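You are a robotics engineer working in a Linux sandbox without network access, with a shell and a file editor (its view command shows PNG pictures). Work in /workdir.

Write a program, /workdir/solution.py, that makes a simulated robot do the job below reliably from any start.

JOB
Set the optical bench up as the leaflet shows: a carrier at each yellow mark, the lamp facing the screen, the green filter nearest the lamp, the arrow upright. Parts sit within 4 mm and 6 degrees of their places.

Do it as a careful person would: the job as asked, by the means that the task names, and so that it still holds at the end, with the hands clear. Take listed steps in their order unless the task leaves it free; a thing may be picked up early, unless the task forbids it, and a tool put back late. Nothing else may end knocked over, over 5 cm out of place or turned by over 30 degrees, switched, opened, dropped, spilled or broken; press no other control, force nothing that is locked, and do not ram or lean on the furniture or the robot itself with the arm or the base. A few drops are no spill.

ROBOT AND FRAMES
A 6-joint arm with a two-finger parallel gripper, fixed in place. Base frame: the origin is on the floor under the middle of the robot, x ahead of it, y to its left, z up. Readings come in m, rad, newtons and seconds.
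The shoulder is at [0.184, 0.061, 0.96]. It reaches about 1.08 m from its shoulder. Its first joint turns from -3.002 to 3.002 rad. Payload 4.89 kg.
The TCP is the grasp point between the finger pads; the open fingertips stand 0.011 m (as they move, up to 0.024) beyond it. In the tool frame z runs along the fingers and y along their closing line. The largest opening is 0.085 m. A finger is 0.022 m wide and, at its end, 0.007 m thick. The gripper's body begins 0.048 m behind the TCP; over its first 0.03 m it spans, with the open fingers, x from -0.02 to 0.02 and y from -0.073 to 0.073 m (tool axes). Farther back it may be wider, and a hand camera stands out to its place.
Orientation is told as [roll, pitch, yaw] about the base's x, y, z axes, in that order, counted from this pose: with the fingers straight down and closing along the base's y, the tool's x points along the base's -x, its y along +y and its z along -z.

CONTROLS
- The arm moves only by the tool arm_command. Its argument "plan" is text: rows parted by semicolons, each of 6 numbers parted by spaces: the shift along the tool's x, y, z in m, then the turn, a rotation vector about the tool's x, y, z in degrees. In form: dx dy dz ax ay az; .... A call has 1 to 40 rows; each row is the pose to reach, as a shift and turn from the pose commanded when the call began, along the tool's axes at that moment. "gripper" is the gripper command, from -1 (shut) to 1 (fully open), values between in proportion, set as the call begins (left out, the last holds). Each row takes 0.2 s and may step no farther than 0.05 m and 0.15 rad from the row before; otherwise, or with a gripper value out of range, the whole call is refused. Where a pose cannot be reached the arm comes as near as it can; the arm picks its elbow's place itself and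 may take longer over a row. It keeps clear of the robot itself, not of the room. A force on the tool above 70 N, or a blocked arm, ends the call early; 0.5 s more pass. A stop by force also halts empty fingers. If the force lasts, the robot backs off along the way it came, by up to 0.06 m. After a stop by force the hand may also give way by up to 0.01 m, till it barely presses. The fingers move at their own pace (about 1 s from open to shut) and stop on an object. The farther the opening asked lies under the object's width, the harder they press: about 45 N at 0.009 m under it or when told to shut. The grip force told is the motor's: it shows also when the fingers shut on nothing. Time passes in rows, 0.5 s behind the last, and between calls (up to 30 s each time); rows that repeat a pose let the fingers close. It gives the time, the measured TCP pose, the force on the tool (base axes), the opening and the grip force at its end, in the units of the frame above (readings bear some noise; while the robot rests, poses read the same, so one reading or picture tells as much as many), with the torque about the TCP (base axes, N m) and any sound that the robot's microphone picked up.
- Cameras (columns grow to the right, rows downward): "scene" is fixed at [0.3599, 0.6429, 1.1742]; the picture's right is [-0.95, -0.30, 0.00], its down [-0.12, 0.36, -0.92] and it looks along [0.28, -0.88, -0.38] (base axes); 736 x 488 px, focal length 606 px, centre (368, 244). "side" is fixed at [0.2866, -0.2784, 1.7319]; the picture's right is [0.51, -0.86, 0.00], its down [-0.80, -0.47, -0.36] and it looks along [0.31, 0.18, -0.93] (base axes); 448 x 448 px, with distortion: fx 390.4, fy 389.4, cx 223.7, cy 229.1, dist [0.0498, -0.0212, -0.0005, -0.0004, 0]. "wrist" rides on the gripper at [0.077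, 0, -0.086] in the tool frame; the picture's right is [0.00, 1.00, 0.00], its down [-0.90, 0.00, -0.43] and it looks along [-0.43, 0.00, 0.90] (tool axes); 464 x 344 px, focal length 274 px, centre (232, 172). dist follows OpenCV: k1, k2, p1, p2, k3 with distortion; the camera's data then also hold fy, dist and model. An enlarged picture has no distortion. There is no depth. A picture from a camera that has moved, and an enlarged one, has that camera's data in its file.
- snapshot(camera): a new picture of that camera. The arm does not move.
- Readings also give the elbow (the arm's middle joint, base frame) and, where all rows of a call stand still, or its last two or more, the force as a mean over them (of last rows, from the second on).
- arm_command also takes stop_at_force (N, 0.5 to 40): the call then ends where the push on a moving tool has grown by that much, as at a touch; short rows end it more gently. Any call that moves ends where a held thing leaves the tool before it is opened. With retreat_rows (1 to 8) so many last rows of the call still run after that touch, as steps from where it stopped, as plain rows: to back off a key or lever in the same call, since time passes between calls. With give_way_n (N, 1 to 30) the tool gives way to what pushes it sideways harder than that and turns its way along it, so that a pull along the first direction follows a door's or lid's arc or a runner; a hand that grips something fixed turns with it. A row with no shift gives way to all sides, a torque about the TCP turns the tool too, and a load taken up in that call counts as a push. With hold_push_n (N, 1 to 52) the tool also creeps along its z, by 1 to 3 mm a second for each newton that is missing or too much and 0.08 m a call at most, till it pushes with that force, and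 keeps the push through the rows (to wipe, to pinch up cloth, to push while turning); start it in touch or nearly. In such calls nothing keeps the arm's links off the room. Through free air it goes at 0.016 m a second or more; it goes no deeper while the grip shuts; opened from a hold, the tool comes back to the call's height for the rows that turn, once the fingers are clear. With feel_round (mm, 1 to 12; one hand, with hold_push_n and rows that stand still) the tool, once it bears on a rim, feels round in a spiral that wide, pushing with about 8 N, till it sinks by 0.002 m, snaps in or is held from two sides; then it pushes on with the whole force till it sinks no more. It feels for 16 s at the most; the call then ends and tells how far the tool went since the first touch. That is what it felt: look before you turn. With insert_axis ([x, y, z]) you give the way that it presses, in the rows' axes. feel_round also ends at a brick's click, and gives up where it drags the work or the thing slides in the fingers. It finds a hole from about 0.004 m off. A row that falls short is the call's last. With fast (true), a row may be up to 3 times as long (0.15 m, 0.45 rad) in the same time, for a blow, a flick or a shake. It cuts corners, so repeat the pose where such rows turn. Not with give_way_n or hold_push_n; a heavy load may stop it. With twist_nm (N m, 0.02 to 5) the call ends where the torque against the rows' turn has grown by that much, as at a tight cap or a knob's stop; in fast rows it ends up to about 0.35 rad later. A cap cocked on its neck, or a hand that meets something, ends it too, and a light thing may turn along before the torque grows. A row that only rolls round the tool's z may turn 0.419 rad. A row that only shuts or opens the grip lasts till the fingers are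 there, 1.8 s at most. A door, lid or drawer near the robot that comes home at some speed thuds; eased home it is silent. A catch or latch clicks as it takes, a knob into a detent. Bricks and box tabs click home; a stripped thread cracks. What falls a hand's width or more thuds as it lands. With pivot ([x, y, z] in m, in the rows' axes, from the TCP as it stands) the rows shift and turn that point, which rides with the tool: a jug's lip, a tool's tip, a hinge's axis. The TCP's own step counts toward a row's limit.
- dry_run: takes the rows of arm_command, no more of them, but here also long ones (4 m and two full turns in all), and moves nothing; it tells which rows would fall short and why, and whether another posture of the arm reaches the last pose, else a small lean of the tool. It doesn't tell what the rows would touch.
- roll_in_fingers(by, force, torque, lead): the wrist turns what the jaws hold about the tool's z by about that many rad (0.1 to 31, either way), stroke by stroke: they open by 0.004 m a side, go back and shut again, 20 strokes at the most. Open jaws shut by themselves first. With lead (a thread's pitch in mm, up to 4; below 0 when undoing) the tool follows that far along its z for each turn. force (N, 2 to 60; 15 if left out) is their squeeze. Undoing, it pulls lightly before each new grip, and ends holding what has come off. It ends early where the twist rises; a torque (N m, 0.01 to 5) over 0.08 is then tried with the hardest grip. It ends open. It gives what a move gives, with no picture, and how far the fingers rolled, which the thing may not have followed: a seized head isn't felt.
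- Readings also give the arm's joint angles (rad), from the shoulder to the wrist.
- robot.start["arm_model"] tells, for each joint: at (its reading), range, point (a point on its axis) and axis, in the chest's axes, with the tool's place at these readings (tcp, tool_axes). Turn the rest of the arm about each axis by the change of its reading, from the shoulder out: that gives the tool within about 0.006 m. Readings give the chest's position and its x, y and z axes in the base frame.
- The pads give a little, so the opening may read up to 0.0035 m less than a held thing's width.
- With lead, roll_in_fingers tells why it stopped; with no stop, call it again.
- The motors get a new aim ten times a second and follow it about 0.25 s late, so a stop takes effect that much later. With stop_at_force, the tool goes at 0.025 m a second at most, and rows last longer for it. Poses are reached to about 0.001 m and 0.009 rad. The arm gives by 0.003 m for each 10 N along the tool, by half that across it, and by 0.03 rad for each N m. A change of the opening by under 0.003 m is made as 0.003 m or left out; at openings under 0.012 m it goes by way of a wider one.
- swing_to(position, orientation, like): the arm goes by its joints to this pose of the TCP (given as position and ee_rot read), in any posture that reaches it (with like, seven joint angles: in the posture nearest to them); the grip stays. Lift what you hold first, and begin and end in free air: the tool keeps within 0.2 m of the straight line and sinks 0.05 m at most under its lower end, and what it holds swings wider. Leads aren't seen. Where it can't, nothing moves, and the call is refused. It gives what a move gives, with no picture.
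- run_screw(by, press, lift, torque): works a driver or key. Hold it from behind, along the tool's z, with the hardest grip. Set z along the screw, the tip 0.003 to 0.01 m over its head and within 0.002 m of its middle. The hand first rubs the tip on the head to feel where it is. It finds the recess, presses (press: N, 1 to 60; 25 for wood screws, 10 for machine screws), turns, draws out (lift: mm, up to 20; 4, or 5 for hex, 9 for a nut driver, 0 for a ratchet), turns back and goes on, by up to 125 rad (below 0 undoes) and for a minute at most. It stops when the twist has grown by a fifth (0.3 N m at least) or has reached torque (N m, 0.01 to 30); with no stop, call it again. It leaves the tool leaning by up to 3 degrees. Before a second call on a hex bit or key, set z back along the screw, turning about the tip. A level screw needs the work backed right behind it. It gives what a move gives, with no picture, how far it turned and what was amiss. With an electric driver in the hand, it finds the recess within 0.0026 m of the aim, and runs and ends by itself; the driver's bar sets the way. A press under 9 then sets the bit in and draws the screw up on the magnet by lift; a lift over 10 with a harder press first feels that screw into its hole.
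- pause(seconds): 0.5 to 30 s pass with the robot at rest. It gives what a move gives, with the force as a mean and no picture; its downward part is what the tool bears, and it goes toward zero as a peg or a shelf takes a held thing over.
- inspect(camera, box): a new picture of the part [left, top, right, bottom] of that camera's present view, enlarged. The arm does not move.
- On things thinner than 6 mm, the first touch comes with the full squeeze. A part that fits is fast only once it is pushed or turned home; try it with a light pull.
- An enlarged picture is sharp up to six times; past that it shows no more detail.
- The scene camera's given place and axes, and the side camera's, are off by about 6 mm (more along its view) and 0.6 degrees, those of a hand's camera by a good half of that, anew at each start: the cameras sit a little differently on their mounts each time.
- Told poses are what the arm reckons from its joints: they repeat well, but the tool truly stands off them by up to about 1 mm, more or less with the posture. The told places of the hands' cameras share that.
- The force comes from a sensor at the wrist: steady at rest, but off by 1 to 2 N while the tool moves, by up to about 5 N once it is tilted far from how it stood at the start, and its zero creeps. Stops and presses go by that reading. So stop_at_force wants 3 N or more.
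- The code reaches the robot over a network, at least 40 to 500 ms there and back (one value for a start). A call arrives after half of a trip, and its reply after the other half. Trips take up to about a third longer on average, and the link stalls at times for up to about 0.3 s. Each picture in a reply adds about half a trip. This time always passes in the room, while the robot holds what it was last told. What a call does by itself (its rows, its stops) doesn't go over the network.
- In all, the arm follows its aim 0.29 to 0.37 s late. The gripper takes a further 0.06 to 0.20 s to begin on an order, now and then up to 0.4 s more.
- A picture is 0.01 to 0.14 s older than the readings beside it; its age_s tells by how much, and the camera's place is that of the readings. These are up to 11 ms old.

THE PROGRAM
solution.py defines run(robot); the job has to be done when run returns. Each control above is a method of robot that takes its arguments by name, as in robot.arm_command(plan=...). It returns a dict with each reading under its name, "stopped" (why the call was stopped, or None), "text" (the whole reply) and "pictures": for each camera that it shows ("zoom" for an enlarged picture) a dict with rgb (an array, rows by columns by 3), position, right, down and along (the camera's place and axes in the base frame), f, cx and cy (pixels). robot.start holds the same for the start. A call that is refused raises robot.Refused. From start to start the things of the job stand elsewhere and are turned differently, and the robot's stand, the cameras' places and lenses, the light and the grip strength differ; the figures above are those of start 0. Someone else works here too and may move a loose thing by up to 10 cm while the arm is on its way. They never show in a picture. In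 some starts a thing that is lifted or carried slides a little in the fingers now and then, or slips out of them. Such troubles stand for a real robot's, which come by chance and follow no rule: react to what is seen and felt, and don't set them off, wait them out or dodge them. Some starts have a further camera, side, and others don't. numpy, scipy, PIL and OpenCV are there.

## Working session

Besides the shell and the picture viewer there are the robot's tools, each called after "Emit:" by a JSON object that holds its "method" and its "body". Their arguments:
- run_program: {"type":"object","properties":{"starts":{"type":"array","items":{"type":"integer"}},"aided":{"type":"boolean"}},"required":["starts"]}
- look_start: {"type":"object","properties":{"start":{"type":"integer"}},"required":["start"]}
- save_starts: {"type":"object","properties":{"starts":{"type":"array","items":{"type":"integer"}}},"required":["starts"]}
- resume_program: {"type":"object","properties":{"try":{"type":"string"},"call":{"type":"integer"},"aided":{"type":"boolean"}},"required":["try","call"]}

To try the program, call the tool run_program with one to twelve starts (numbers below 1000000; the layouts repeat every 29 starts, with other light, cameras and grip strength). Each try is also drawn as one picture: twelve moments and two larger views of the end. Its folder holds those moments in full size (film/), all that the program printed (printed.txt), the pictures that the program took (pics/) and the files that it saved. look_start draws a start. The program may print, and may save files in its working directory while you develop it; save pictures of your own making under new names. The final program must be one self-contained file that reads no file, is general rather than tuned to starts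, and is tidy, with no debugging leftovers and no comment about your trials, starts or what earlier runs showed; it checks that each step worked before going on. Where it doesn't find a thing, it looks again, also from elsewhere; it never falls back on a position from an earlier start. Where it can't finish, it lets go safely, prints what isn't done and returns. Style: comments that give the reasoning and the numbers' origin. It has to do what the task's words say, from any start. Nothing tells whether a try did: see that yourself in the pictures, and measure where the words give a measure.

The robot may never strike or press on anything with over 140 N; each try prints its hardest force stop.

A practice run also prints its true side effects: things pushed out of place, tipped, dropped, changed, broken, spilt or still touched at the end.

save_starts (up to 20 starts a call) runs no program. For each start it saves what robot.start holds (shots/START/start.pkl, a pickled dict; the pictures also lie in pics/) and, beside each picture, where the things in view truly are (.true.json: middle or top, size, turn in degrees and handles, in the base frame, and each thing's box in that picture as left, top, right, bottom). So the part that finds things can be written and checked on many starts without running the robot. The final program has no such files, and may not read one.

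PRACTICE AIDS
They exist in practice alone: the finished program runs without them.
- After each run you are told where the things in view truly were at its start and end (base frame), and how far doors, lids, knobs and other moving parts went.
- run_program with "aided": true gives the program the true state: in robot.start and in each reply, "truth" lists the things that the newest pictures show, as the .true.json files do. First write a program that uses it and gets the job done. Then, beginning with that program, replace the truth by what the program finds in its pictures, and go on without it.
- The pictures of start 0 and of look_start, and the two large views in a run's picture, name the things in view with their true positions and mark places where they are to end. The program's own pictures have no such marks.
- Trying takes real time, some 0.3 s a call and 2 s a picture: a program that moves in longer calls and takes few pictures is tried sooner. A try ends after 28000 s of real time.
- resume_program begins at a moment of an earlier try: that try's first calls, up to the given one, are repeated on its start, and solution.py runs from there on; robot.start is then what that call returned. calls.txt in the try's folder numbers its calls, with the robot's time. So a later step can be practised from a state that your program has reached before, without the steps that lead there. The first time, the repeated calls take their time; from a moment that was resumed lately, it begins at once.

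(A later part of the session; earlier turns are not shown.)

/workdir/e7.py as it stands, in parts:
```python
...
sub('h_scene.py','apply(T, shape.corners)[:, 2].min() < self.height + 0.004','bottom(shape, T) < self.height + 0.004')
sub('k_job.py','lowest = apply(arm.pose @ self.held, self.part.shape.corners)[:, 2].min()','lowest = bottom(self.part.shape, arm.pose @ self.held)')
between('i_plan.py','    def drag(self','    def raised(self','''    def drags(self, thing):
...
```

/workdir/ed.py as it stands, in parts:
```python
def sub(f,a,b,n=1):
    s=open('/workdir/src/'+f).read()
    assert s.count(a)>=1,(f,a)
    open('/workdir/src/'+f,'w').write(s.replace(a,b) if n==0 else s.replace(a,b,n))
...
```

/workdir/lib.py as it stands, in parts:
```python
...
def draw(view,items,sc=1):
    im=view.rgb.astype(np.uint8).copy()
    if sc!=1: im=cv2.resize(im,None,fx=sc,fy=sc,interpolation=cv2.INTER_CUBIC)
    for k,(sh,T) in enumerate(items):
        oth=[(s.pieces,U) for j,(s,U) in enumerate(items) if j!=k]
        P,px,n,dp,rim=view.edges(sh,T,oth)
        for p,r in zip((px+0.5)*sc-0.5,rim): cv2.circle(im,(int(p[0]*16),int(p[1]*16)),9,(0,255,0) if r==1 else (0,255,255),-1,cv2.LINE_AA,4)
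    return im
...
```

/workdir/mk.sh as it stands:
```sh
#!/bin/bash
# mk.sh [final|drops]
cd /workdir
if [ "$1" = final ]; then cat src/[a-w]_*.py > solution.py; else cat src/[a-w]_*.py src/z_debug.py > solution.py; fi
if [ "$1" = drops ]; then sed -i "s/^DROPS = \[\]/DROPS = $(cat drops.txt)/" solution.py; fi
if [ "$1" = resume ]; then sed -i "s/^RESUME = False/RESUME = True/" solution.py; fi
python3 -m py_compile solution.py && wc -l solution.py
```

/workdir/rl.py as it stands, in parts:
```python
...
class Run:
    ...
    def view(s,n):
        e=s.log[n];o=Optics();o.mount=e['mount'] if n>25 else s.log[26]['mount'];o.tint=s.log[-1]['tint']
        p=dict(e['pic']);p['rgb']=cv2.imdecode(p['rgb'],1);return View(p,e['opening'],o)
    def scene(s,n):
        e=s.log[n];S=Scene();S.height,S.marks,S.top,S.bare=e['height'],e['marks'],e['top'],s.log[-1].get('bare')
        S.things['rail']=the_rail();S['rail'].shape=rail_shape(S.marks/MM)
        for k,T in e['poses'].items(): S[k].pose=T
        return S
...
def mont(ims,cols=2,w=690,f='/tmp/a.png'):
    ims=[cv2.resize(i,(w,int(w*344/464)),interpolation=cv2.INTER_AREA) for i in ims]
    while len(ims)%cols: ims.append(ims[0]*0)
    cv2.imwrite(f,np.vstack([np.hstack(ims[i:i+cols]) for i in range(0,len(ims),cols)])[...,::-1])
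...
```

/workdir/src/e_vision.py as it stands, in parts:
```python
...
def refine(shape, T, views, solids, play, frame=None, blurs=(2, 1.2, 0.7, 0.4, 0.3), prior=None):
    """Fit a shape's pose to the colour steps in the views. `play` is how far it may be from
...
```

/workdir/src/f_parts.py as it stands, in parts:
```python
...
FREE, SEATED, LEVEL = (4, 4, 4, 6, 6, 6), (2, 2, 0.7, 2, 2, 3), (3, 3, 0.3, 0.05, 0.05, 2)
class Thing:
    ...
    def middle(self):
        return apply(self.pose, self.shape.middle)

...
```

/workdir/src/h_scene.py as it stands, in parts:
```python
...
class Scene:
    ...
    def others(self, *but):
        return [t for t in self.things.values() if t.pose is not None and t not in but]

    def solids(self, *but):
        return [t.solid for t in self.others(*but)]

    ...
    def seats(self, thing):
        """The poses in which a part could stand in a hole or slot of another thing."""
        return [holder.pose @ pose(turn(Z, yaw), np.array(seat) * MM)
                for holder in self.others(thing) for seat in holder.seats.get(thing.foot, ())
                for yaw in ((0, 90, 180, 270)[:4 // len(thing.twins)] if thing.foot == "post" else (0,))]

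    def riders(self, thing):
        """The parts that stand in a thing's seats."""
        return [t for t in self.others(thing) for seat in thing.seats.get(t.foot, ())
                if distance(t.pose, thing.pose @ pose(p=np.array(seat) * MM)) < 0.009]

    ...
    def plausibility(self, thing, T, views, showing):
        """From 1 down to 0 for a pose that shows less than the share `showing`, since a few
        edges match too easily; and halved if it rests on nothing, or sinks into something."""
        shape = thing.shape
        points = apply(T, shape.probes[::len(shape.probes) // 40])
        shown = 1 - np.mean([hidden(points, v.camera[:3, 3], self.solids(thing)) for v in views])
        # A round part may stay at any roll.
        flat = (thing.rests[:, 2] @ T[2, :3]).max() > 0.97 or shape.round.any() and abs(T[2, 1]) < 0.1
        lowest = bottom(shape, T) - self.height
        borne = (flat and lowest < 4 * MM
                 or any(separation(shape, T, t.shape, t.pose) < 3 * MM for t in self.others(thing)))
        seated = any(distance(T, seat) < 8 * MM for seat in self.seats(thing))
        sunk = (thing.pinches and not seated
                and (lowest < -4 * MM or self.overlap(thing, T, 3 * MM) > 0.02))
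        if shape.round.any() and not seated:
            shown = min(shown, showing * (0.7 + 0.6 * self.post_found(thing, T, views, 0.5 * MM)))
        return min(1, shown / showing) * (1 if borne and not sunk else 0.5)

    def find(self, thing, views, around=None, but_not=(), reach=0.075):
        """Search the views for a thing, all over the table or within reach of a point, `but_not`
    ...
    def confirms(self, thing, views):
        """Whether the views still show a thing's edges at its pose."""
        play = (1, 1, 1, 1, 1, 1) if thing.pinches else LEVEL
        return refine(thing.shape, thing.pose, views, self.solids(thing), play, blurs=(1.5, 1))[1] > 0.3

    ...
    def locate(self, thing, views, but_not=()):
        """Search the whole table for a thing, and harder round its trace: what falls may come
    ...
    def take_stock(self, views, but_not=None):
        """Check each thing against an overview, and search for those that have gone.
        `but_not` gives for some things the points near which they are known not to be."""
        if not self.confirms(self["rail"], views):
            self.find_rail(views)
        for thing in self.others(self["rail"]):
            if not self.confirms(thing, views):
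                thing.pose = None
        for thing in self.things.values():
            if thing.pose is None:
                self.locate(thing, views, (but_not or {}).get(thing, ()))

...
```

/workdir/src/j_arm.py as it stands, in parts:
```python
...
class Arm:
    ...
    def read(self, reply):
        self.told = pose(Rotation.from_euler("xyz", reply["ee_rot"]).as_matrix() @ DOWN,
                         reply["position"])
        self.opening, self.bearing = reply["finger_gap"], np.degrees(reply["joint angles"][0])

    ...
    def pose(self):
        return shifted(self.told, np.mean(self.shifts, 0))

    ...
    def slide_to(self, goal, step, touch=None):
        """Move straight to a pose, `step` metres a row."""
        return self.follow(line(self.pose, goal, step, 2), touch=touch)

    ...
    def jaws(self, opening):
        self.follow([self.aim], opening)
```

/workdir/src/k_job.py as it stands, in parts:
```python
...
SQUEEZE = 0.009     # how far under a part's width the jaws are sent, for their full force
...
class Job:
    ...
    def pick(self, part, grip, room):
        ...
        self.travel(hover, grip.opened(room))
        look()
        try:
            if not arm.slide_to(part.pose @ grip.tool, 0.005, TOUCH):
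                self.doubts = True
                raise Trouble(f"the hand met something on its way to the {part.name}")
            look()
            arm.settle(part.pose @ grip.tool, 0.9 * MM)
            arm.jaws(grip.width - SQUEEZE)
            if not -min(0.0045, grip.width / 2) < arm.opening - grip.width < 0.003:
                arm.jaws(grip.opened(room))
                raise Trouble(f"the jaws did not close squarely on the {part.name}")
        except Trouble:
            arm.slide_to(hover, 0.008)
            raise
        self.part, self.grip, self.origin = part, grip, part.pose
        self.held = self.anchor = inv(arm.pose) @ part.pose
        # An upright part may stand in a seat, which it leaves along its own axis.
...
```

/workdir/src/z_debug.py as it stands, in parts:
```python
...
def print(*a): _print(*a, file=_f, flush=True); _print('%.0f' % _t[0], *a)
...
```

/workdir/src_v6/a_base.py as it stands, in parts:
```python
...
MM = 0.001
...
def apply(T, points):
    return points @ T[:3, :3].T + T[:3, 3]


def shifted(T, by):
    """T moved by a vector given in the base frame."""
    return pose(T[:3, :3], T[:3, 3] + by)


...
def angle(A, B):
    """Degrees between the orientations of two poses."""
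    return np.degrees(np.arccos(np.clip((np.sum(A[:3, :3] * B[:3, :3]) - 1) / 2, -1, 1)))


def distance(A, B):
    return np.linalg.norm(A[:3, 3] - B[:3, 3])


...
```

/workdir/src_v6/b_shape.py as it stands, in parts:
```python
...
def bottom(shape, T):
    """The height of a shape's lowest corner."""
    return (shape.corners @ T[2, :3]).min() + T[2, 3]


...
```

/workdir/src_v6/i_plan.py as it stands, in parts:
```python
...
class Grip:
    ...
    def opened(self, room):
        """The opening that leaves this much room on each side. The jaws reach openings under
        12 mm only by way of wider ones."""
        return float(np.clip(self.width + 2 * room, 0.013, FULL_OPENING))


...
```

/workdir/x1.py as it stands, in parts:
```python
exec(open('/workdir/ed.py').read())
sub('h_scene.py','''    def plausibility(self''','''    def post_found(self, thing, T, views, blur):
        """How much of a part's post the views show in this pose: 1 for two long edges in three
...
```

```bash
cd /workdir && export OMP_NUM_THREADS=1 && grep -an "DROP\|gone\|find" runs/020_start633/log.txt | sed -n '/DROP lamp/,$p' | cut -c1-140 | head -24; grep -a -i -A22 "truly\|end" runs/020_start633/printed.txt | head -5; ls runs/020_start633
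```

```text
153: 514.2| 164 DROP lamp 26 32 [ 670.4 -265.2  886.5] [0.6 4.1 2.7]
156: 570.7| 166   gone arrow
157: 570.7| 167   gone screen
158: 570.7| 167   gone aperture
159: 570.7| 177   find arrow v127 0.16 ([0.7225, 0.5443, 0.7449], 92)
160: 570.7| 188   find screen v127 0.38 ([0.7889, -0.1847, 0.7733], 3)
161: 570.7| 197   find aperture v127 0.20 ([0.7651, -0.277, 0.7726], 3)
162: 570.7| 214   find lamp v127 0.49 ([0.7486, -0.1031, 0.7614], 67)
163: 570.7| 234   find lamp v127 0.49 ([0.7486, -0.1031, 0.7614], 67)
164: 609.5| 237   find lamp v130 0.70 ([0.7488, -0.1032, 0.7618], 67)
167: 620.8| 238   find carrier 1 v133 0.77 ([0.6435, -0.2626, 0.7845], 0)
184: 670.0| 246   find lamp v141 0.78 ([0.6437, -0.2607, 0.8284], 1)
188: 686.6| 246   find double frame v144 0.70 ([0.6551, 0.2827, 0.7541], 90)
191: 700.1| 247   find carrier 2 v147 0.76 ([0.6421, -0.1819, 0.7846], 0)
203: 770.9| 254   gone arrow
204: 770.9| 254   gone aperture
205: 770.9| 264   find arrow v166 0.38 ([0.8092, -0.092, 0.7715], 4)
206: 770.9| 272   find aperture v166 0.18 ([0.7642, -0.2771, 0.7718], 1)
207: 770.9| 282   find double frame v166 0.53 ([0.6166, 0.2055, 0.7612], 100)
208: 808.9| 283   find double frame v169 0.71 ([0.6166, 0.2056, 0.7614], 100)
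211: 821.0| 285   find carrier 2 v172 0.76 ([0.6419, -0.1821, 0.7843], 0)
END 178 pics 339 cpu 593 MB
calls.txt
film
film.png
log.pkl
log.txt
pics
printed.txt
solution.py
```

```bash
cd /workdir && export OMP_NUM_THREADS=1 && cat > /tmp/e1.py <<'EOF'
exec(open('/workdir/ed.py').read())
sub('h_scene.py','''        for thing in self.others(self["rail"]):
            if not self.confirms(thing, views):
                thing.pose = None
''','''        known = self.others(self["rail"])
        gone = {t for t in known if not self.confirms(t, views)}
        # A holder whose parts have gone may have been shoved lengthwise, which hardly shows.
        for thing in gone | {t for t in known if not t.pinches and gone & set(self.riders(t))}:
            thing.pose = None
''')
sub('k_job.py','''            arm.jaws(grip.width - SQUEEZE)
            if not -min''','''            if part.foot == "plate" and bottom(part.shape, part.pose) > part.middle[2] - 0.003:
                # The pads barely reach a slide that lies flat, so they feel for what is under it.
                arm.jaws(grip.opened(2.5 * MM))
                arm.slide_to(shifted(arm.pose, -0.002 * Z), 0.0004, 3)
            arm.jaws(grip.width - SQUEEZE)
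            if not -min''')
EOF
python3 /tmp/e1.py; cat > t31.py <<'EOF'
exec(open('rl.py').read().split("if __name__")[0])
R=Run('020_start633');S=R.scene(127)
V=[R.view(k) for k in range(111,128)]
old={n:t.pose for n,t in S.things.items()}
S.take_stock(V)
for n,t in S.things.items():
    if t.pose is not old[n]: print(n,None if t.pose is None else (t.middle,None if old[n] is None else (t.middle-apply(old[n],t.shape.middle),angle(t.pose,old[n]))))
print('leaflet', S['leaflet'].middle)
EOF
python3 t31.py; sed -n 160,166p runs/020_start633/log.txt
```

```text
rack (array([ 0.7789, -0.2233,  0.7489]), (array([ 0.005 , -0.0008, -0.0004]), np.float64(0.543722222031785)))
arrow (array([ 0.8091, -0.092 ,  0.7716]), (array([ 0.0079, -0.0017, -0.0001]), np.float64(5.084687839004009)))
screen (array([ 0.7889, -0.1848,  0.7732]), (array([ 0.0071, -0.0012, -0.0003]), np.float64(5.610026706211919)))
aperture (array([ 0.7684, -0.2777,  0.7716]), (array([ 0.0052, -0.0016, -0.0002]), np.float64(6.9573598725325105)))
lamp (array([ 0.7486, -0.1031,  0.7614]), None)
leaflet [ 0.9738 -0.0799  0.8728]
 570.7| 188   find screen v127 0.38 ([0.7889, -0.1847, 0.7733], 3)
 570.7| 197   find aperture v127 0.20 ([0.7651, -0.277, 0.7726], 3)
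 570.7| 214   find lamp v127 0.49 ([0.7486, -0.1031, 0.7614], 67)
 570.7| 234   find lamp v127 0.49 ([0.7486, -0.1031, 0.7614], 67)
 609.5| 237   find lamp v130 0.70 ([0.7488, -0.1032, 0.7618], 67)
 609.5| 237    fit lamp v130 q 0.80 d [-0. -0. -0.] [ 0. -0.  0.]
 609.5| 237 == carrier 1
```

```bash
cd /workdir && cat drops.txt && python3 -c "
used=[*range(12),15,23,27,30,33,41,46,48,55,291,292,294,307,313,317,324,327,331,332,333,360,361,364,366,367,368,369,372,374,376,595,602,605,606,608,611,613,621,623,633]
import collections
c=collections.Counter(s%29 for s in used if s>280);print([(l,c[l]) for l in range(29)])"; echo "[(['carrier 2','carrier 4','lamp','double frame','single frame','lens','wide frame'],1),(['filter','arrow','aperture','screen'],2)]" > drops.txt; ./mk.sh drops
```

```text
[(['filter','arrow','aperture','screen'],2),(['lamp','lens','double frame','single frame','wide frame'],2),(['carrier 1','carrier 2','carrier 3','carrier 4','carrier 5'],1)]
[(0, 0), (1, 1), (2, 2), (3, 0), (4, 2), (5, 1), (6, 0), (7, 0), (8, 1), (9, 0), (10, 0), (11, 0), (12, 3), (13, 2), (14, 2), (15, 1), (16, 1), (17, 1), (18, 1), (19, 1), (20, 1), (21, 1), (22, 1), (23, 1), (24, 2), (25, 1), (26, 2), (27, 1), (28, 2)]
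2403 solution.py
```

Emit:
{"method": "run_program", "body": {"starts": [662,641,644,645,647]}}

```text
start 662: the program ran to its end; ended at 1865 s after 734 calls; force stops 0; side effects: none; picture: runs/022_start662/film.png
truly, at the start (base frame, m): bench rail middle [0.646, -0.062, 0.757], turned 91.0 degrees; rail carrier middle [0.527, -0.01, 0.762], turned 141.0 degrees; rail carrier middle [0.514, -0.136, 0.762], turned 53.0 degrees; rail carrier middle [0.504, -0.221, 0.762], turned -96.0 degrees; rail carrier middle [0.502, -0.342, 0.762], turned 105.0 degrees; rail carrier middle [0.588, -0.407, 0.762], turned 140.0 degrees; single frame middle [0.779, 0.182, 0.784], turned -90.0 degrees; bench lamp middle [0.853, 0.109, 0.756], turned -123.0 degrees; mounted lens middle [0.78, 0.0, 0.791], turned -90.0 degrees; wide frame middle [0.531, 0.251, 0.784], turned -94.0 degrees; double frame middle [0.656, 0.283, 0.754], turned -22.0 degrees; arrow target middle [0.802, -0.09, 0.771], turned -102.0 degrees; picture screen middle [0.783, -0.183, 0.773], turned -102.0 degrees; aperture plate middle [0.764, -0.276, 0.771], turned -102.0 degrees; colour filter middle [0.749, -0.355, 0.771], turned -102.0 degrees; post holder middle [0.528, 0.196, 0.752], turned -94.0 degrees
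truly, at the end (base frame, m): bench rail middle [0.646, -0.062, 0.757], turned 91.0 degrees; rail carrier middle [0.638, 0.117, 0.784], turned 91.0 degrees; rail carrier middle [0.641, -0.032, 0.784], turned -89.0 degrees; rail carrier middle [0.642, -0.102, 0.784], turned -89.0 degrees; rail carrier middle [0.643, -0.182, 0.784], turned -89.0 degrees; rail carrier middle [0.645, -0.262, 0.784], turned 91.0 degrees; single frame middle [0.643, -0.102, 0.823], turned -179.0 degrees; bench lamp middle [0.645, -0.26, 0.828], turned -179.0 degrees; mounted lens middle [0.641, -0.033, 0.83], turned -179.0 degrees; wide frame middle [0.638, 0.117, 0.823], turned -179.0 degrees; double frame middle [0.643, -0.183, 0.823], turned 1.0 degrees; arrow target middle [0.642, -0.174, 0.852], turned -179.0 degrees; picture screen middle [0.638, 0.118, 0.854], turned 1.0 degrees; aperture plate middle [0.643, -0.102, 0.852], turned -179.0 degrees; colour filter middle [0.643, -0.191, 0.852], turned -179.0 degrees; post holder middle [0.78, 0.09, 0.752], turned -90.0 degrees
230 carrier 2: the arm was stopped on its way
1160 arrow: the arm was stopped on its way
1399 screen: the arm was stopped on its way
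END 321 pics 379 cpu 598 MB

start 641: the program ran to its end; ended at 2429 s after 1069 calls; force stops 0; side effects: none; picture: runs/022_start641/film.png
truly, at the start (base frame, m): bench rail middle [0.648, -0.142, 0.757], turned -91.0 degrees; rail carrier middle [0.491, -0.1, 0.762], turned -29.0 degrees; rail carrier middle [0.48, -0.316, 0.762], turned -76.0 degrees; rail carrier middle [0.542, -0.255, 0.762], turned -175.0 degrees; rail carrier middle [0.555, -0.461, 0.762], turned -157.0 degrees; rail carrier middle [0.678, -0.49, 0.762], turned 62.0 degrees; single frame middle [0.755, 0.152, 0.784], turned -90.0 degrees; bench lamp middle [0.834, 0.009, 0.756], turned -8.0 degrees; mounted lens middle [0.755, -0.03, 0.791], turned -90.0 degrees; wide frame middle [0.529, 0.102, 0.784], turned -96.0 degrees; double frame middle [0.611, 0.277, 0.754], turned -134.0 degrees; arrow target middle [0.766, -0.12, 0.771], turned -87.0 degrees; picture screen middle [0.771, -0.215, 0.773], turned -87.0 degrees; aperture plate middle [0.775, -0.31, 0.771], turned -87.0 degrees; colour filter middle [0.781, -0.389, 0.771], turned -87.0 degrees; post holder middle [0.523, 0.046, 0.752], turned -96.0 degrees
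truly, at the end (base frame, m): bench rail middle [0.648, -0.142, 0.757], turned -91.0 degrees; rail carrier middle [0.655, 0.058, 0.784], turned -91.0 degrees; rail carrier middle [0.653, -0.103, 0.784], turned -92.0 degrees; rail carrier middle [0.655, -0.02, 0.784], turned 89.0 degrees; rail carrier middle [0.652, -0.172, 0.784], turned 89.0 degrees; rail carrier middle [0.649, -0.323, 0.784], turned 89.0 degrees; single frame middle [0.653, -0.102, 0.823], turned 178.0 degrees; bench lamp middle [0.655, 0.055, 0.828], turned -1.0 degrees; mounted lens middle [0.652, -0.172, 0.83], turned -1.0 degrees; wide frame middle [0.649, -0.323, 0.823], turned 179.0 degrees; double frame middle [0.655, -0.02, 0.823], turned 179.0 degrees; arrow target middle [0.656, -0.029, 0.852], turned 179.0 degrees; picture screen middle [0.65, -0.323, 0.854], turned 179.0 degrees; aperture plate middle [0.653, -0.102, 0.852], turned 178.0 degrees; colour filter middle [0.656, -0.011, 0.852], turned 0.0 degrees; plate holder middle [0.774, -0.255, 0.748], turned -87.0 degrees
775 lens: the arm was stopped on its way
1202 filter: the arm was stopped on its way
1500 filter: the filter does not go in
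1968 screen: the arm was stopped on its way
END 436 pics 702 cpu 719 MB

start 644: the program ran to its end; ended at 1668 s after 751 calls; force stops 0; side effects: none; picture: runs/022_start644/film.png
truly, at the start (base frame, m): bench rail middle [0.741, -0.052, 0.757], turned -90.0 degrees; rail carrier middle [0.562, 0.039, 0.762], turned -76.0 degrees; rail carrier middle [0.59, -0.052, 0.762], turned -148.0 degrees; rail carrier middle [0.65, -0.147, 0.762], turned 82.0 degrees; rail carrier middle [0.608, -0.263, 0.762], turned -7.0 degrees; rail carrier middle [0.626, -0.392, 0.762], turned 99.0 degrees; single frame middle [0.874, 0.291, 0.784], turned -94.0 degrees; bench lamp middle [0.864, 0.199, 0.789], turned -94.0 degrees; mounted lens middle [0.86, 0.11, 0.791], turned -94.0 degrees; wide frame middle [0.629, 0.261, 0.784], turned -89.0 degrees; double frame middle [0.689, 0.291, 0.754], turned 6.0 degrees; arrow target middle [0.843, -0.106, 0.771], turned -90.0 degrees; picture screen middle [0.843, -0.201, 0.773], turned -90.0 degrees; aperture plate middle [0.842, -0.296, 0.771], turned -90.0 degrees; colour filter middle [0.844, -0.376, 0.771], turned -90.0 degrees; post holder middle [0.63, 0.205, 0.752], turned -89.0 degrees
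truly, at the end (base frame, m): bench rail middle [0.741, -0.052, 0.757], turned -90.0 degrees; rail carrier middle [0.746, 0.148, 0.784], turned 90.0 degrees; rail carrier middle [0.746, 0.068, 0.784], turned 90.0 degrees; rail carrier middle [0.745, -0.012, 0.784], turned 90.0 degrees; rail carrier middle [0.744, -0.082, 0.784], turned -90.0 degrees; rail carrier middle [0.744, -0.232, 0.784], turned 90.0 degrees; single frame middle [0.746, -0.012, 0.823], turned 180.0 degrees; bench lamp middle [0.746, 0.145, 0.828], turned 0.0 degrees; mounted lens middle [0.745, -0.083, 0.83], turned 180.0 degrees; wide frame middle [0.743, -0.233, 0.823], turned 179.0 degrees; double frame middle [0.746, 0.068, 0.823], turned 180.0 degrees; arrow target middle [0.746, 0.058, 0.852], turned 180.0 degrees; picture screen middle [0.744, -0.232, 0.854], turned -1.0 degrees; aperture plate middle [0.746, -0.012, 0.852], turned 180.0 degrees; colour filter middle [0.746, 0.077, 0.852], turned 180.0 degrees; plate holder middle [0.844, -0.242, 0.748], turned -90.0 degrees
702 single frame: the arm was stopped on its way
993 filter: the arm was stopped on its way
1345 screen: the arm was stopped on its way
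END 324 pics 362 cpu 655 MB

start 645: the program ran to its end; ended at 1966 s after 902 calls; force stops 0; side effects: none; picture: runs/022_start645/film.png
truly, at the start (base frame, m): bench rail middle [0.636, -0.132, 0.757], turned -93.0 degrees; rail carrier middle [0.494, -0.233, 0.762], turned 5.0 degrees; rail carrier middle [0.51, -0.316, 0.762], turned 68.0 degrees; rail carrier middle [0.465, -0.44, 0.762], turned -151.0 degrees; rail carrier middle [0.668, -0.47, 0.762], turned -152.0 degrees; rail carrier middle [0.478, -0.508, 0.762], turned 177.0 degrees; single frame middle [0.769, 0.073, 0.784], turned -97.0 degrees; bench lamp middle [0.814, -0.046, 0.756], turned 67.0 degrees; mounted lens middle [0.748, -0.108, 0.791], turned -97.0 degrees; wide frame middle [0.512, 0.108, 0.784], turned -97.0 degrees; double frame middle [0.496, -0.128, 0.754], turned 33.0 degrees; arrow target middle [0.767, -0.221, 0.771], turned -77.0 degrees; picture screen middle [0.788, -0.314, 0.773], turned -77.0 degrees; aperture plate middle [0.808, -0.406, 0.771], turned -77.0 degrees; colour filter middle [0.827, -0.484, 0.771], turned -77.0 degrees
truly, at the end (base frame, m): bench rail middle [0.636, -0.132, 0.757], turned -93.0 degrees; rail carrier middle [0.648, 0.068, 0.784], turned -93.0 degrees; rail carrier middle [0.645, -0.014, 0.784], turned 88.0 degrees; rail carrier middle [0.642, -0.092, 0.784], turned 88.0 degrees; rail carrier middle [0.639, -0.162, 0.784], turned 87.0 degrees; rail carrier middle [0.632, -0.312, 0.784], turned 88.0 degrees; single frame middle [0.642, -0.092, 0.823], turned 177.0 degrees; bench lamp middle [0.648, 0.066, 0.828], turned -3.0 degrees; mounted lens middle [0.638, -0.162, 0.83], turned -2.0 degrees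; wide frame middle [0.632, -0.312, 0.823], turned 177.0 degrees; double frame middle [0.645, -0.014, 0.823], turned 178.0 degrees; arrow target middle [0.646, -0.023, 0.852], turned -2.0 degrees; picture screen middle [0.632, -0.312, 0.854], turned 177.0 degrees; aperture plate middle [0.643, -0.092, 0.852], turned -3.0 degrees; colour filter middle [0.645, -0.005, 0.852], turned 178.0 degrees; plate holder middle [0.797, -0.352, 0.748], turned -77.0 degrees
440 lamp: the lamp is not to be seen in the jaws
446 lamp: the arm was stopped on its way
1094 arrow: the arm was stopped on its way
1594 aperture: the arm was stopped on its way
END 385 pics 600 cpu 613 MB

start 647: the program ran to its end; ended at 4056 s after 1827 calls; force stops 0; side effects: none; picture: runs/022_start647/film.png
truly, at the start (base frame, m): bench rail middle [0.646, -0.057, 0.757], turned -87.0 degrees; rail carrier middle [0.536, -0.09, 0.762], turned -85.0 degrees; rail carrier middle [0.522, -0.163, 0.762], turned -148.0 degrees; rail carrier middle [0.543, -0.289, 0.762], turned -115.0 degrees; rail carrier middle [0.473, -0.367, 0.762], turned 8.0 degrees; rail carrier middle [0.657, -0.357, 0.762], turned -153.0 degrees; single frame middle [0.783, 0.184, 0.784], turned -97.0 degrees; bench lamp middle [0.815, -0.029, 0.765], turned 136.0 degrees; mounted lens middle [0.761, 0.003, 0.791], turned -97.0 degrees; wide frame middle [0.501, 0.123, 0.784], turned -82.0 degrees; double frame middle [0.665, 0.295, 0.754], turned 55.0 degrees; arrow target middle [0.757, -0.123, 0.771], turned -89.0 degrees; picture screen middle [0.759, -0.218, 0.773], turned -89.0 degrees; aperture plate middle [0.761, -0.313, 0.771], turned -89.0 degrees; colour filter middle [0.764, -0.393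, 0.771], turned -89.0 degrees; plate holder middle [0.761, -0.258, 0.748], turned -89.0 degrees
truly, at the end (base frame, m): bench rail middle [0.646, -0.057, 0.757], turned -87.0 degrees; rail carrier middle [0.641, 0.143, 0.784], turned -87.0 degrees; rail carrier middle [0.645, 0.063, 0.784], turned 93.0 degrees; rail carrier middle [0.649, -0.016, 0.784], turned -87.0 degrees; rail carrier middle [0.659, -0.237, 0.784], turned -87.0 degrees; rail carrier middle [0.651, -0.087, 0.784], turned 92.0 degrees; single frame middle [0.649, -0.016, 0.823], turned -178.0 degrees; bench lamp middle [0.641, 0.141, 0.828], turned 3.0 degrees; mounted lens middle [0.652, -0.086, 0.83], turned 2.0 degrees; wide frame middle [0.659, -0.236, 0.823], turned -177.0 degrees; double frame middle [0.646, 0.063, 0.823], turned -178.0 degrees; arrow target middle [0.646, 0.054, 0.852], turned 2.0 degrees; picture screen middle [0.659, -0.236, 0.854], turned -177.0 degrees; aperture plate middle [0.65, -0.016, 0.852], turned -178.0 degrees; colour filter middle [0.645, 0.073, 0.852], turned -178.0 degrees; plate holder middle [0.761, -0.258, 0.748], turned -89.0 degrees
728 lens: the arm was stopped on its way
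1165 arrow: the arm was stopped on its way
1446 aperture: the arm was stopped on its way
1603 aperture: the jaws did not close squarely on the aperture
1864 aperture: the jaws did not close squarely on the aperture
2097 aperture: the jaws did not close squarely on the aperture
2407 aperture: the aperture is not to be found
2740 aperture: the aperture is not to be found
3340 aperture: the aperture is not to be found
END 839 pics 1157 cpu 746 MB
```

```bash
cd /workdir; awk -F'|' '$1>1440 && $1<3800 || !/\|/' runs/022_start647/log.txt | grep -av "find single\|fit single\|mis \|== \|carrier\|lens\|lamp\|frame\|filter\|fit arrow" | cut -c1-150 | head -120
```

```text
arrow: the arm was stopped on its way
1441.0| 383    held v267 q 0.77 [-0.1  0.3 -0.3] [ 0.3 -0.4  0.2] 
1443.3| 383 DROP aperture 3 22 [ 764.2 -314.8  876. ] [ -1.1   0.7 -89.2]
1444.7| 383    SOUND ['heard: thud']
aperture: the arm was stopped on its way
1447.4| 384    jaws 41.1 -> 41.2 0N [0.9, -0.2, -1.2]
1500.7| 398   find aperture v284 0.28 ([0.7624, -0.3154, 0.7718], 3)
1500.7| 410   find aperture v284 0.28 ([0.7626, -0.3147, 0.7732], 12)
1532.8| 413   find aperture v287 0.39 ([0.7629, -0.3089, 0.7738], 19)
1532.8| 414    fit aperture v287 q 0.61 d [0.1 0.3 0.1] [ 0.7 -0.3  0.7]
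1544.6| 417   find aperture v290 0.35 ([0.7625, -0.3083, 0.7737], 19)
1544.6| 417    fit aperture v290 q 0.51 d [-0.  0. -0.] [-0.1  0.1 -0. ]
1557.9| 420   find aperture v293 0.42 ([0.7617, -0.3092, 0.7742], 19)
1557.9| 420    fit aperture v293 q 0.57 d [ 0.2  0.  -0.1] [ 0.3 -0.4  0.1]
1573.8| 432   plan 3.1 rank 1.8 w 50 lean 19 0 room 0.008 0.008 direct +0
1586.7| 432    jaws 66.1 -> 66.4 0N [1.4, -0.3, 0.1]
1594.8| 432    fit aperture v297 q 0.47 d [0.2 0.5 0. ] [ 0.1 -0.1  0.2]
1597.7| 432    fit aperture v298 q 0.50 d [ 0.  -0.1 -0. ] [0.1 0.  0.1]
1597.7| 432    settle [-0.1  0.   0.5] [-0.2 -0.2  0.2]
1599.2| 432    jaws 41.1 -> 56.0 22N [1.6, 0.2, 0.8]
1600.5| 432    jaws 66.1 -> 66.1 0N [1.3, 0.3, 0.4]
aperture: the jaws did not close squarely on the aperture
1613.8| 435   find aperture v301 0.31 ([0.7623, -0.306, 0.7745], 21)
1613.8| 435    fit aperture v301 q 0.49 d [-0.2 -0.   0. ] [-0.1  0.4 -0.2]
1673.6| 452   find aperture v318 0.20 ([0.7632, -0.3148, 0.7713], 2)
1673.6| 465   find aperture v318 0.22 ([0.7638, -0.313, 0.7726], 13)
1708.8| 468   find aperture v321 0.32 ([0.7628, -0.3114, 0.7723], 20)
1708.8| 468    fit aperture v321 q 0.50 d [ 0.   0.1 -0. ] [ 0.2 -0.1  0.2]
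1722.4| 472   find aperture v324 0.37 ([0.7631, -0.3119, 0.7721], 20)
1722.4| 472    fit aperture v324 q 0.50 d [0. 0. 0.] [ 0.1 -0.1  0.1]
1781.1| 487   find aperture v341 0.24 ([0.7635, -0.3151, 0.7718], 2)
1781.1| 500   find aperture v341 0.24 ([0.7635, -0.3151, 0.7718], 2)
1816.4| 503   find aperture v344 0.36 ([0.7616, -0.3057, 0.7748], 21)
1816.4| 503    fit aperture v344 q 0.58 d [ 0.2  0.  -0. ] [ 0.1 -0.4  0.3]
1830.8| 522   plan 4.3 rank 2.8 w 50 lean 21 0 room 0.008 0.008 direct +0
1851.1| 522    jaws 66.1 -> 66.1 0N [1.6, -0.5, 0.3]
1855.4| 523    fit aperture v348 q 0.43 d [ 0.1 -0.3 -0.1] [-0.  0. -0.]
1858.5| 523    fit aperture v349 q 0.51 d [-0.3  0.1 -0.1] [-0.  -0.1 -0. ]
1858.5| 523    settle [-0.8 -0.   0.2] [-0.1  0.1 -0.1]
1860.0| 523    jaws 41.1 -> 56.0 22N [1.5, -0.3, 0.6]
1861.3| 523    jaws 66.1 -> 66.1 0N [1.7, -0.2, -0.5]
aperture: the jaws did not close squarely on the aperture
1870.6| 526   find aperture v352 0.33 ([0.7623, -0.3046, 0.7748], 22)
1870.6| 526    fit aperture v352 q 0.49 d [-0.1  0.   0. ] [-0.   0.3 -0.2]
1925.4| 541   find aperture v369 0.21 ([0.7632, -0.3143, 0.7715], 3)
1925.4| 553   find aperture v369 0.24 ([0.7625, -0.3125, 0.7734], 13)
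1958.5| 555   find aperture v372 0.26 ([0.7637, -0.3077, 0.7748], 18)
1958.5| 555    fit aperture v372 q 0.40 d [0.  0.1 0.2] [-0.1 -0.3 -0.1]
2016.8| 571   find aperture v389 0.21 ([0.7632, -0.3051, 0.775], 21)
2016.8| 584   find aperture v389 0.30 ([0.7624, -0.3046, 0.7751], 22)
2055.6| 587   find aperture v392 0.40 ([0.7615, -0.3051, 0.7751], 21)
2055.6| 587    fit aperture v392 q 0.56 d [ 0.1 -0.   0. ] [ 0.2 -0.2 -0.1]
2069.4| 602   plan 4.4 rank 2.8 w 50 lean 21 0 room 0.008 0.008 direct +0
2085.3| 602    jaws 66.1 -> 66.1 0N [1.7, -0.7, 0.5]
2089.6| 602    fit aperture v396 q 0.43 d [0.2 0.4 0.1] [0.1 0.1 0.2]
2092.5| 602    fit aperture v397 q 0.51 d [-0.1 -0.2 -0.1] [ 0.1 -0.   0.1]
2092.5| 602    settle [-0.2  0.   0.1] [ 0.2 -0.3  0.3]
2094.0| 602    jaws 41.1 -> 56.0 21N [1.6, -0.2, 0.5]
2095.2| 602    jaws 66.1 -> 66.1 0N [1.7, 0.0, 0.0]
aperture: the jaws did not close squarely on the aperture
2104.4| 606   find aperture v400 0.17 ([0.7993, -0.3221, 0.7409], 92)
2158.8| 621   find aperture v417 0.10 ([0.7583, -0.1255, 0.7722], 1)
2158.8| 633   find aperture v417 0.07 ([0.7622, -0.394, 0.7717], 1)
2237.9| 648   find aperture v434 0.13 ([0.759, -0.1241, 0.7714], 1)
2237.9| 660   find aperture v434 0.12 ([0.8782, -0.2015, 0.7689], 93)
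2270.8| 663   find aperture v437 0.22 ([0.9031, -0.2062, 0.7971], 129)
2328.1| 678   find aperture v454 0.10 ([0.7571, -0.1234, 0.7711], 4)
2328.1| 690   find aperture v454 0.08 ([0.9222, -0.2935, 0.7421], 92)
2407.0| 704   find aperture v471 0.09 ([0.7582, -0.1256, 0.772], 1)
2407.0| 714   find aperture v471 0.07 ([0.7625, -0.3942, 0.7718], 0)
aperture: the aperture is not to be found
2482.1| 728   find aperture v488 0.18 ([0.7625, -0.3156, 0.7716], 1)
2482.1| 739   find aperture v488 0.18 ([0.7625, -0.3156, 0.7716], 1)
2513.2| 742   find aperture v491 0.24 ([0.7633, -0.3083, 0.773], 14)
2513.2| 742    fit aperture v491 q 0.52 d [-0.2  1.  -0.3] [6.8 0.6 0.2]
2525.0| 745   find aperture v494 0.18 ([0.7624, -0.3057, 0.777], 66)
2583.6| 760   find aperture v511 0.10 ([0.757, -0.1235, 0.7709], 4)
2583.6| 771   find aperture v511 0.08 ([0.9218, -0.2926, 0.7415], 92)
2661.5| 785   find aperture v528 0.10 ([0.7584, -0.1252, 0.7721], 1)
2661.5| 796   find aperture v528 0.08 ([0.762, -0.394, 0.7715], 1)
2739.7| 810   find aperture v545 0.13 ([0.7589, -0.1242, 0.7714], 2)
2739.7| 821   find aperture v545 0.08 ([0.9218, -0.2931, 0.7424], 91)
aperture: the aperture is not to be found
2771.0| 822   find screen v548 0.63 ([0.7611, -0.2187, 0.7731], 0)
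2771.0| 822    fit screen v548 q 0.81 d [-0.   0.  -0.1] [0.  0.2 0. ]
2781.7| 825   plan 1.0 rank 0.6 w 80 lean 1 0 room 0.008 0.008 direct +0
2787.5| 825    fit screen v552 q 0.80 d [ 0.2 -0.  -0.2] [-0.  -0.2 -0.1]
2790.4| 825    fit screen v553 q 0.78 d [0.2 0.1 0.2] [-0.1  0.   0. ]
2790.4| 825    settle [0.6 0.1 0.1] [-0.1  0.1  0. ]
2791.9| 825    jaws 71.2 -> 80.0 18N [0.9, -0.2, 1.4]
2794.7| 826    held v554 q 0.80 [-0.7  0.1  0.1] [ 0.  -0.8 -0.2] 
2800.8| 826    held v555 q 0.74 [-0.6  0.1  0.1] [ 0.  -0.7 -0.1] 
2803.5| 827    held v556 q 0.75 [-0.5  0.2 -0.1] [ 0.1 -0.8 -0. ] 
2807.4| 827    settle [0.  0.1 0.6] [-0.3  0.1  0.2]
2813.0| 827    in, short -0.5 [1.1, 0.1, 3.0]
2814.1| 827    jaws 85.0 -> 85.3 0N [0.8, -0.5, 0.7]
2827.0| 828   find screen v559 0.69 ([0.6594, -0.2383, 0.8545], 1)
2827.0| 828    fit screen v559 q 0.74 d [-0.   0.1 -0.1] [ 0.1  0.  -0. ]
2954.6| 851   find arrow v595 0.43 ([0.6468, 0.0526, 0.8525], 0)
3007.8| 865   find aperture v612 0.16 ([0.7622, -0.3133, 0.7713], 3)
3007.8| 877   find aperture v612 0.19 ([0.762, -0.3098, 0.7719], 14)
3041.6| 880   find aperture v615 0.28 ([0.763, -0.3058, 0.7738], 23)
3041.6| 880    fit aperture v615 q 0.43 d [ 0.1 -0.7 -0. ] [ 1.2 -1.6  1.1]
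3095.7| 893   find aperture v632 0.19 ([0.7625, -0.3134, 0.7719], 0)
3095.7| 904   find aperture v632 0.19 ([0.7625, -0.3134, 0.7719], 0)
3128.5| 907   find aperture v635 0.20 ([0.7658, -0.3076, 0.7732], 18)
3182.8| 920   find aperture v652 0.13 ([0.7588, -0.1243, 0.7714], 1)
3182.8| 930   find aperture v652 0.09 ([0.7599, -0.2198, 0.7713], 1)
3257.3| 944   find aperture v669 0.11 ([0.7572, -0.1234, 0.771], 4)
3257.3| 954   find aperture v669 0.14 ([0.7584, -0.2044, 0.7715], 5)
3288.7| 957   find aperture v672 0.19 ([0.711, -0.226, 0.7565], 102)
3340.5| 970   find aperture v689 0.11 ([0.6509, -0.0184, 0.8493], 172)
3340.5| 980   find aperture v689 0.06 ([0.9241, -0.295, 0.7396], 90)
aperture: the aperture is not to be found
3414.1| 992   find aperture v706 0.17 ([0.7625, -0.3154, 0.7714], 0)
3414.1|1003   find aperture v706 0.20 ([0.763, -0.3125, 0.7724], 11)
3443.6|1006   find aperture v709 0.31 ([0.7631, -0.3076, 0.7733], 24)
3443.6|1006    fit aperture v709 q 0.50 d [-0.6  0.2 -0.2] [1.4 0.8 1.8]
3499.0|1022   find aperture v726 0.15 ([0.7621, -0.3136, 0.7713], 2)
3499.0|1034   find aperture v726 0.17 ([0.7619, -0.31, 0.771], 9)
```

View /workdir/runs/022_start647/film.png

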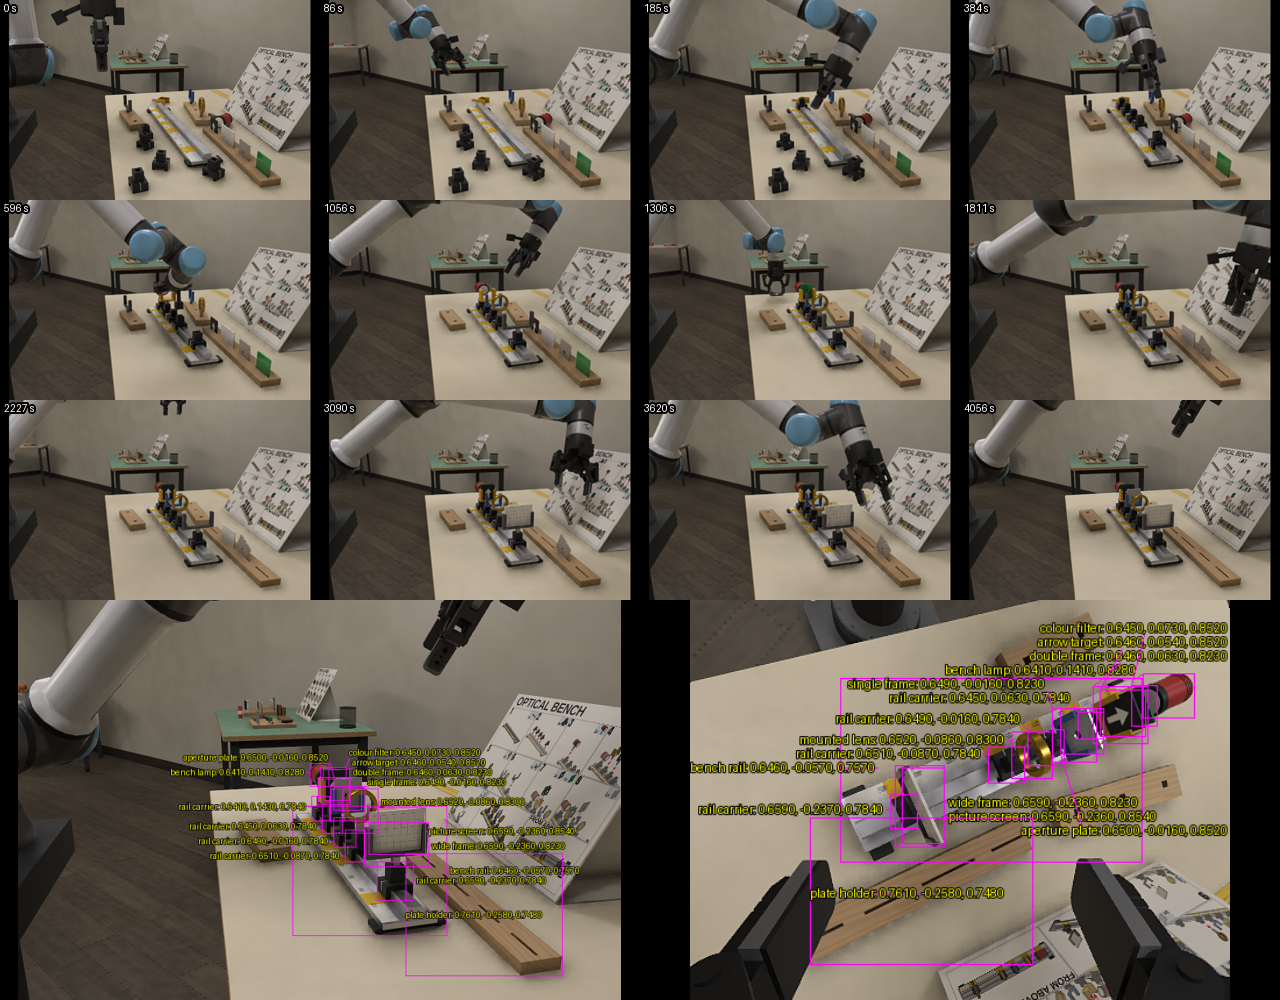

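```bash
cd /workdir && export OMP_NUM_THREADS=1 && cat > /tmp/e1.py <<'EOF'
exec(open('/workdir/ed.py').read())
sub('h_scene.py','''        seated = any(distance(T, seat) < 8 * MM for seat in self.seats(thing))
''','''        # A slide may also stand in its slot cocked, or on its side.
        seated = any(distance(T, seat) < 8 * MM or thing.foot == "plate"
                     and abs(T[:3, 1] @ seat[:3, 1]) > 0.98
                     and np.linalg.norm(apply(T - seat, shape.middle)) < 0.016
                     for seat in self.seats(thing))
''')
EOF
python3 /tmp/e1.py; cat > t31.py <<'EOF'
exec(open('rl.py').read().split("if __name__")[0])
R=Run('022_start647');ims=[]
for n in 287,301,321,344,372,400,491,494,615,635:
    S=R.scene(n);t=S['aperture'];V=[R.view(k) for k in range(n-2,n+1)]
    T,s=S.find(t,V,t.middle);T,q=refine(t.shape,T,V,S.solids(t),FREE,blurs=(.6,.4,.3))
    print(n,'%.2f q %.2f'%(s,q),apply(T,t.shape.middle),'%.0f'%np.degrees(np.arccos(T[2,2])),flush=True)
    ims.append(draw(V[1],[(t.shape,T),(S['rack'].shape,S['rack'].pose)]))
mont(ims[:9],3,464)
for n in 284,417,434:
    S=R.scene(n);t=S['aperture'];t.pose=None;V=[R.view(k) for k in range(n-16,n+1)];t.trace=np.array([.764,-.315,.77]);S.locate(t,V)
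    print(n,None if t.pose is None else (t.middle,np.degrees(np.arccos(t.pose[2,2]))),flush=True)
EOF
python3 t31.py
```

```text
287 0.45 q 0.68 [ 0.7624 -0.3123  0.7758] 109
301 0.38 q 0.63 [ 0.762  -0.3099  0.7764] 69
321 0.39 q 0.60 [ 0.762  -0.3096  0.7764] 111
344 0.48 q 0.67 [ 0.7621 -0.3095  0.7765] 111
372 0.35 q 0.60 [ 0.7621 -0.3083  0.7766] 68
400 0.37 q 0.63 [ 0.7623 -0.3063  0.7773] 66
491 0.49 q 0.70 [ 0.7623 -0.3063  0.777 ] 66
494 0.37 q 0.62 [ 0.7624 -0.3058  0.777 ] 66
615 0.36 q 0.62 [ 0.7621 -0.3063  0.7773] 66
635 0.38 q 0.65 [ 0.762  -0.306   0.7771] 66
284 (array([ 0.7622, -0.3122,  0.7758]), np.float64(71.2944588564167))
417 (array([ 0.7619, -0.3058,  0.7774]), np.float64(114.14726659773744))
434 (array([ 0.7626, -0.306 ,  0.7768]), np.float64(114.09055893528297))
```

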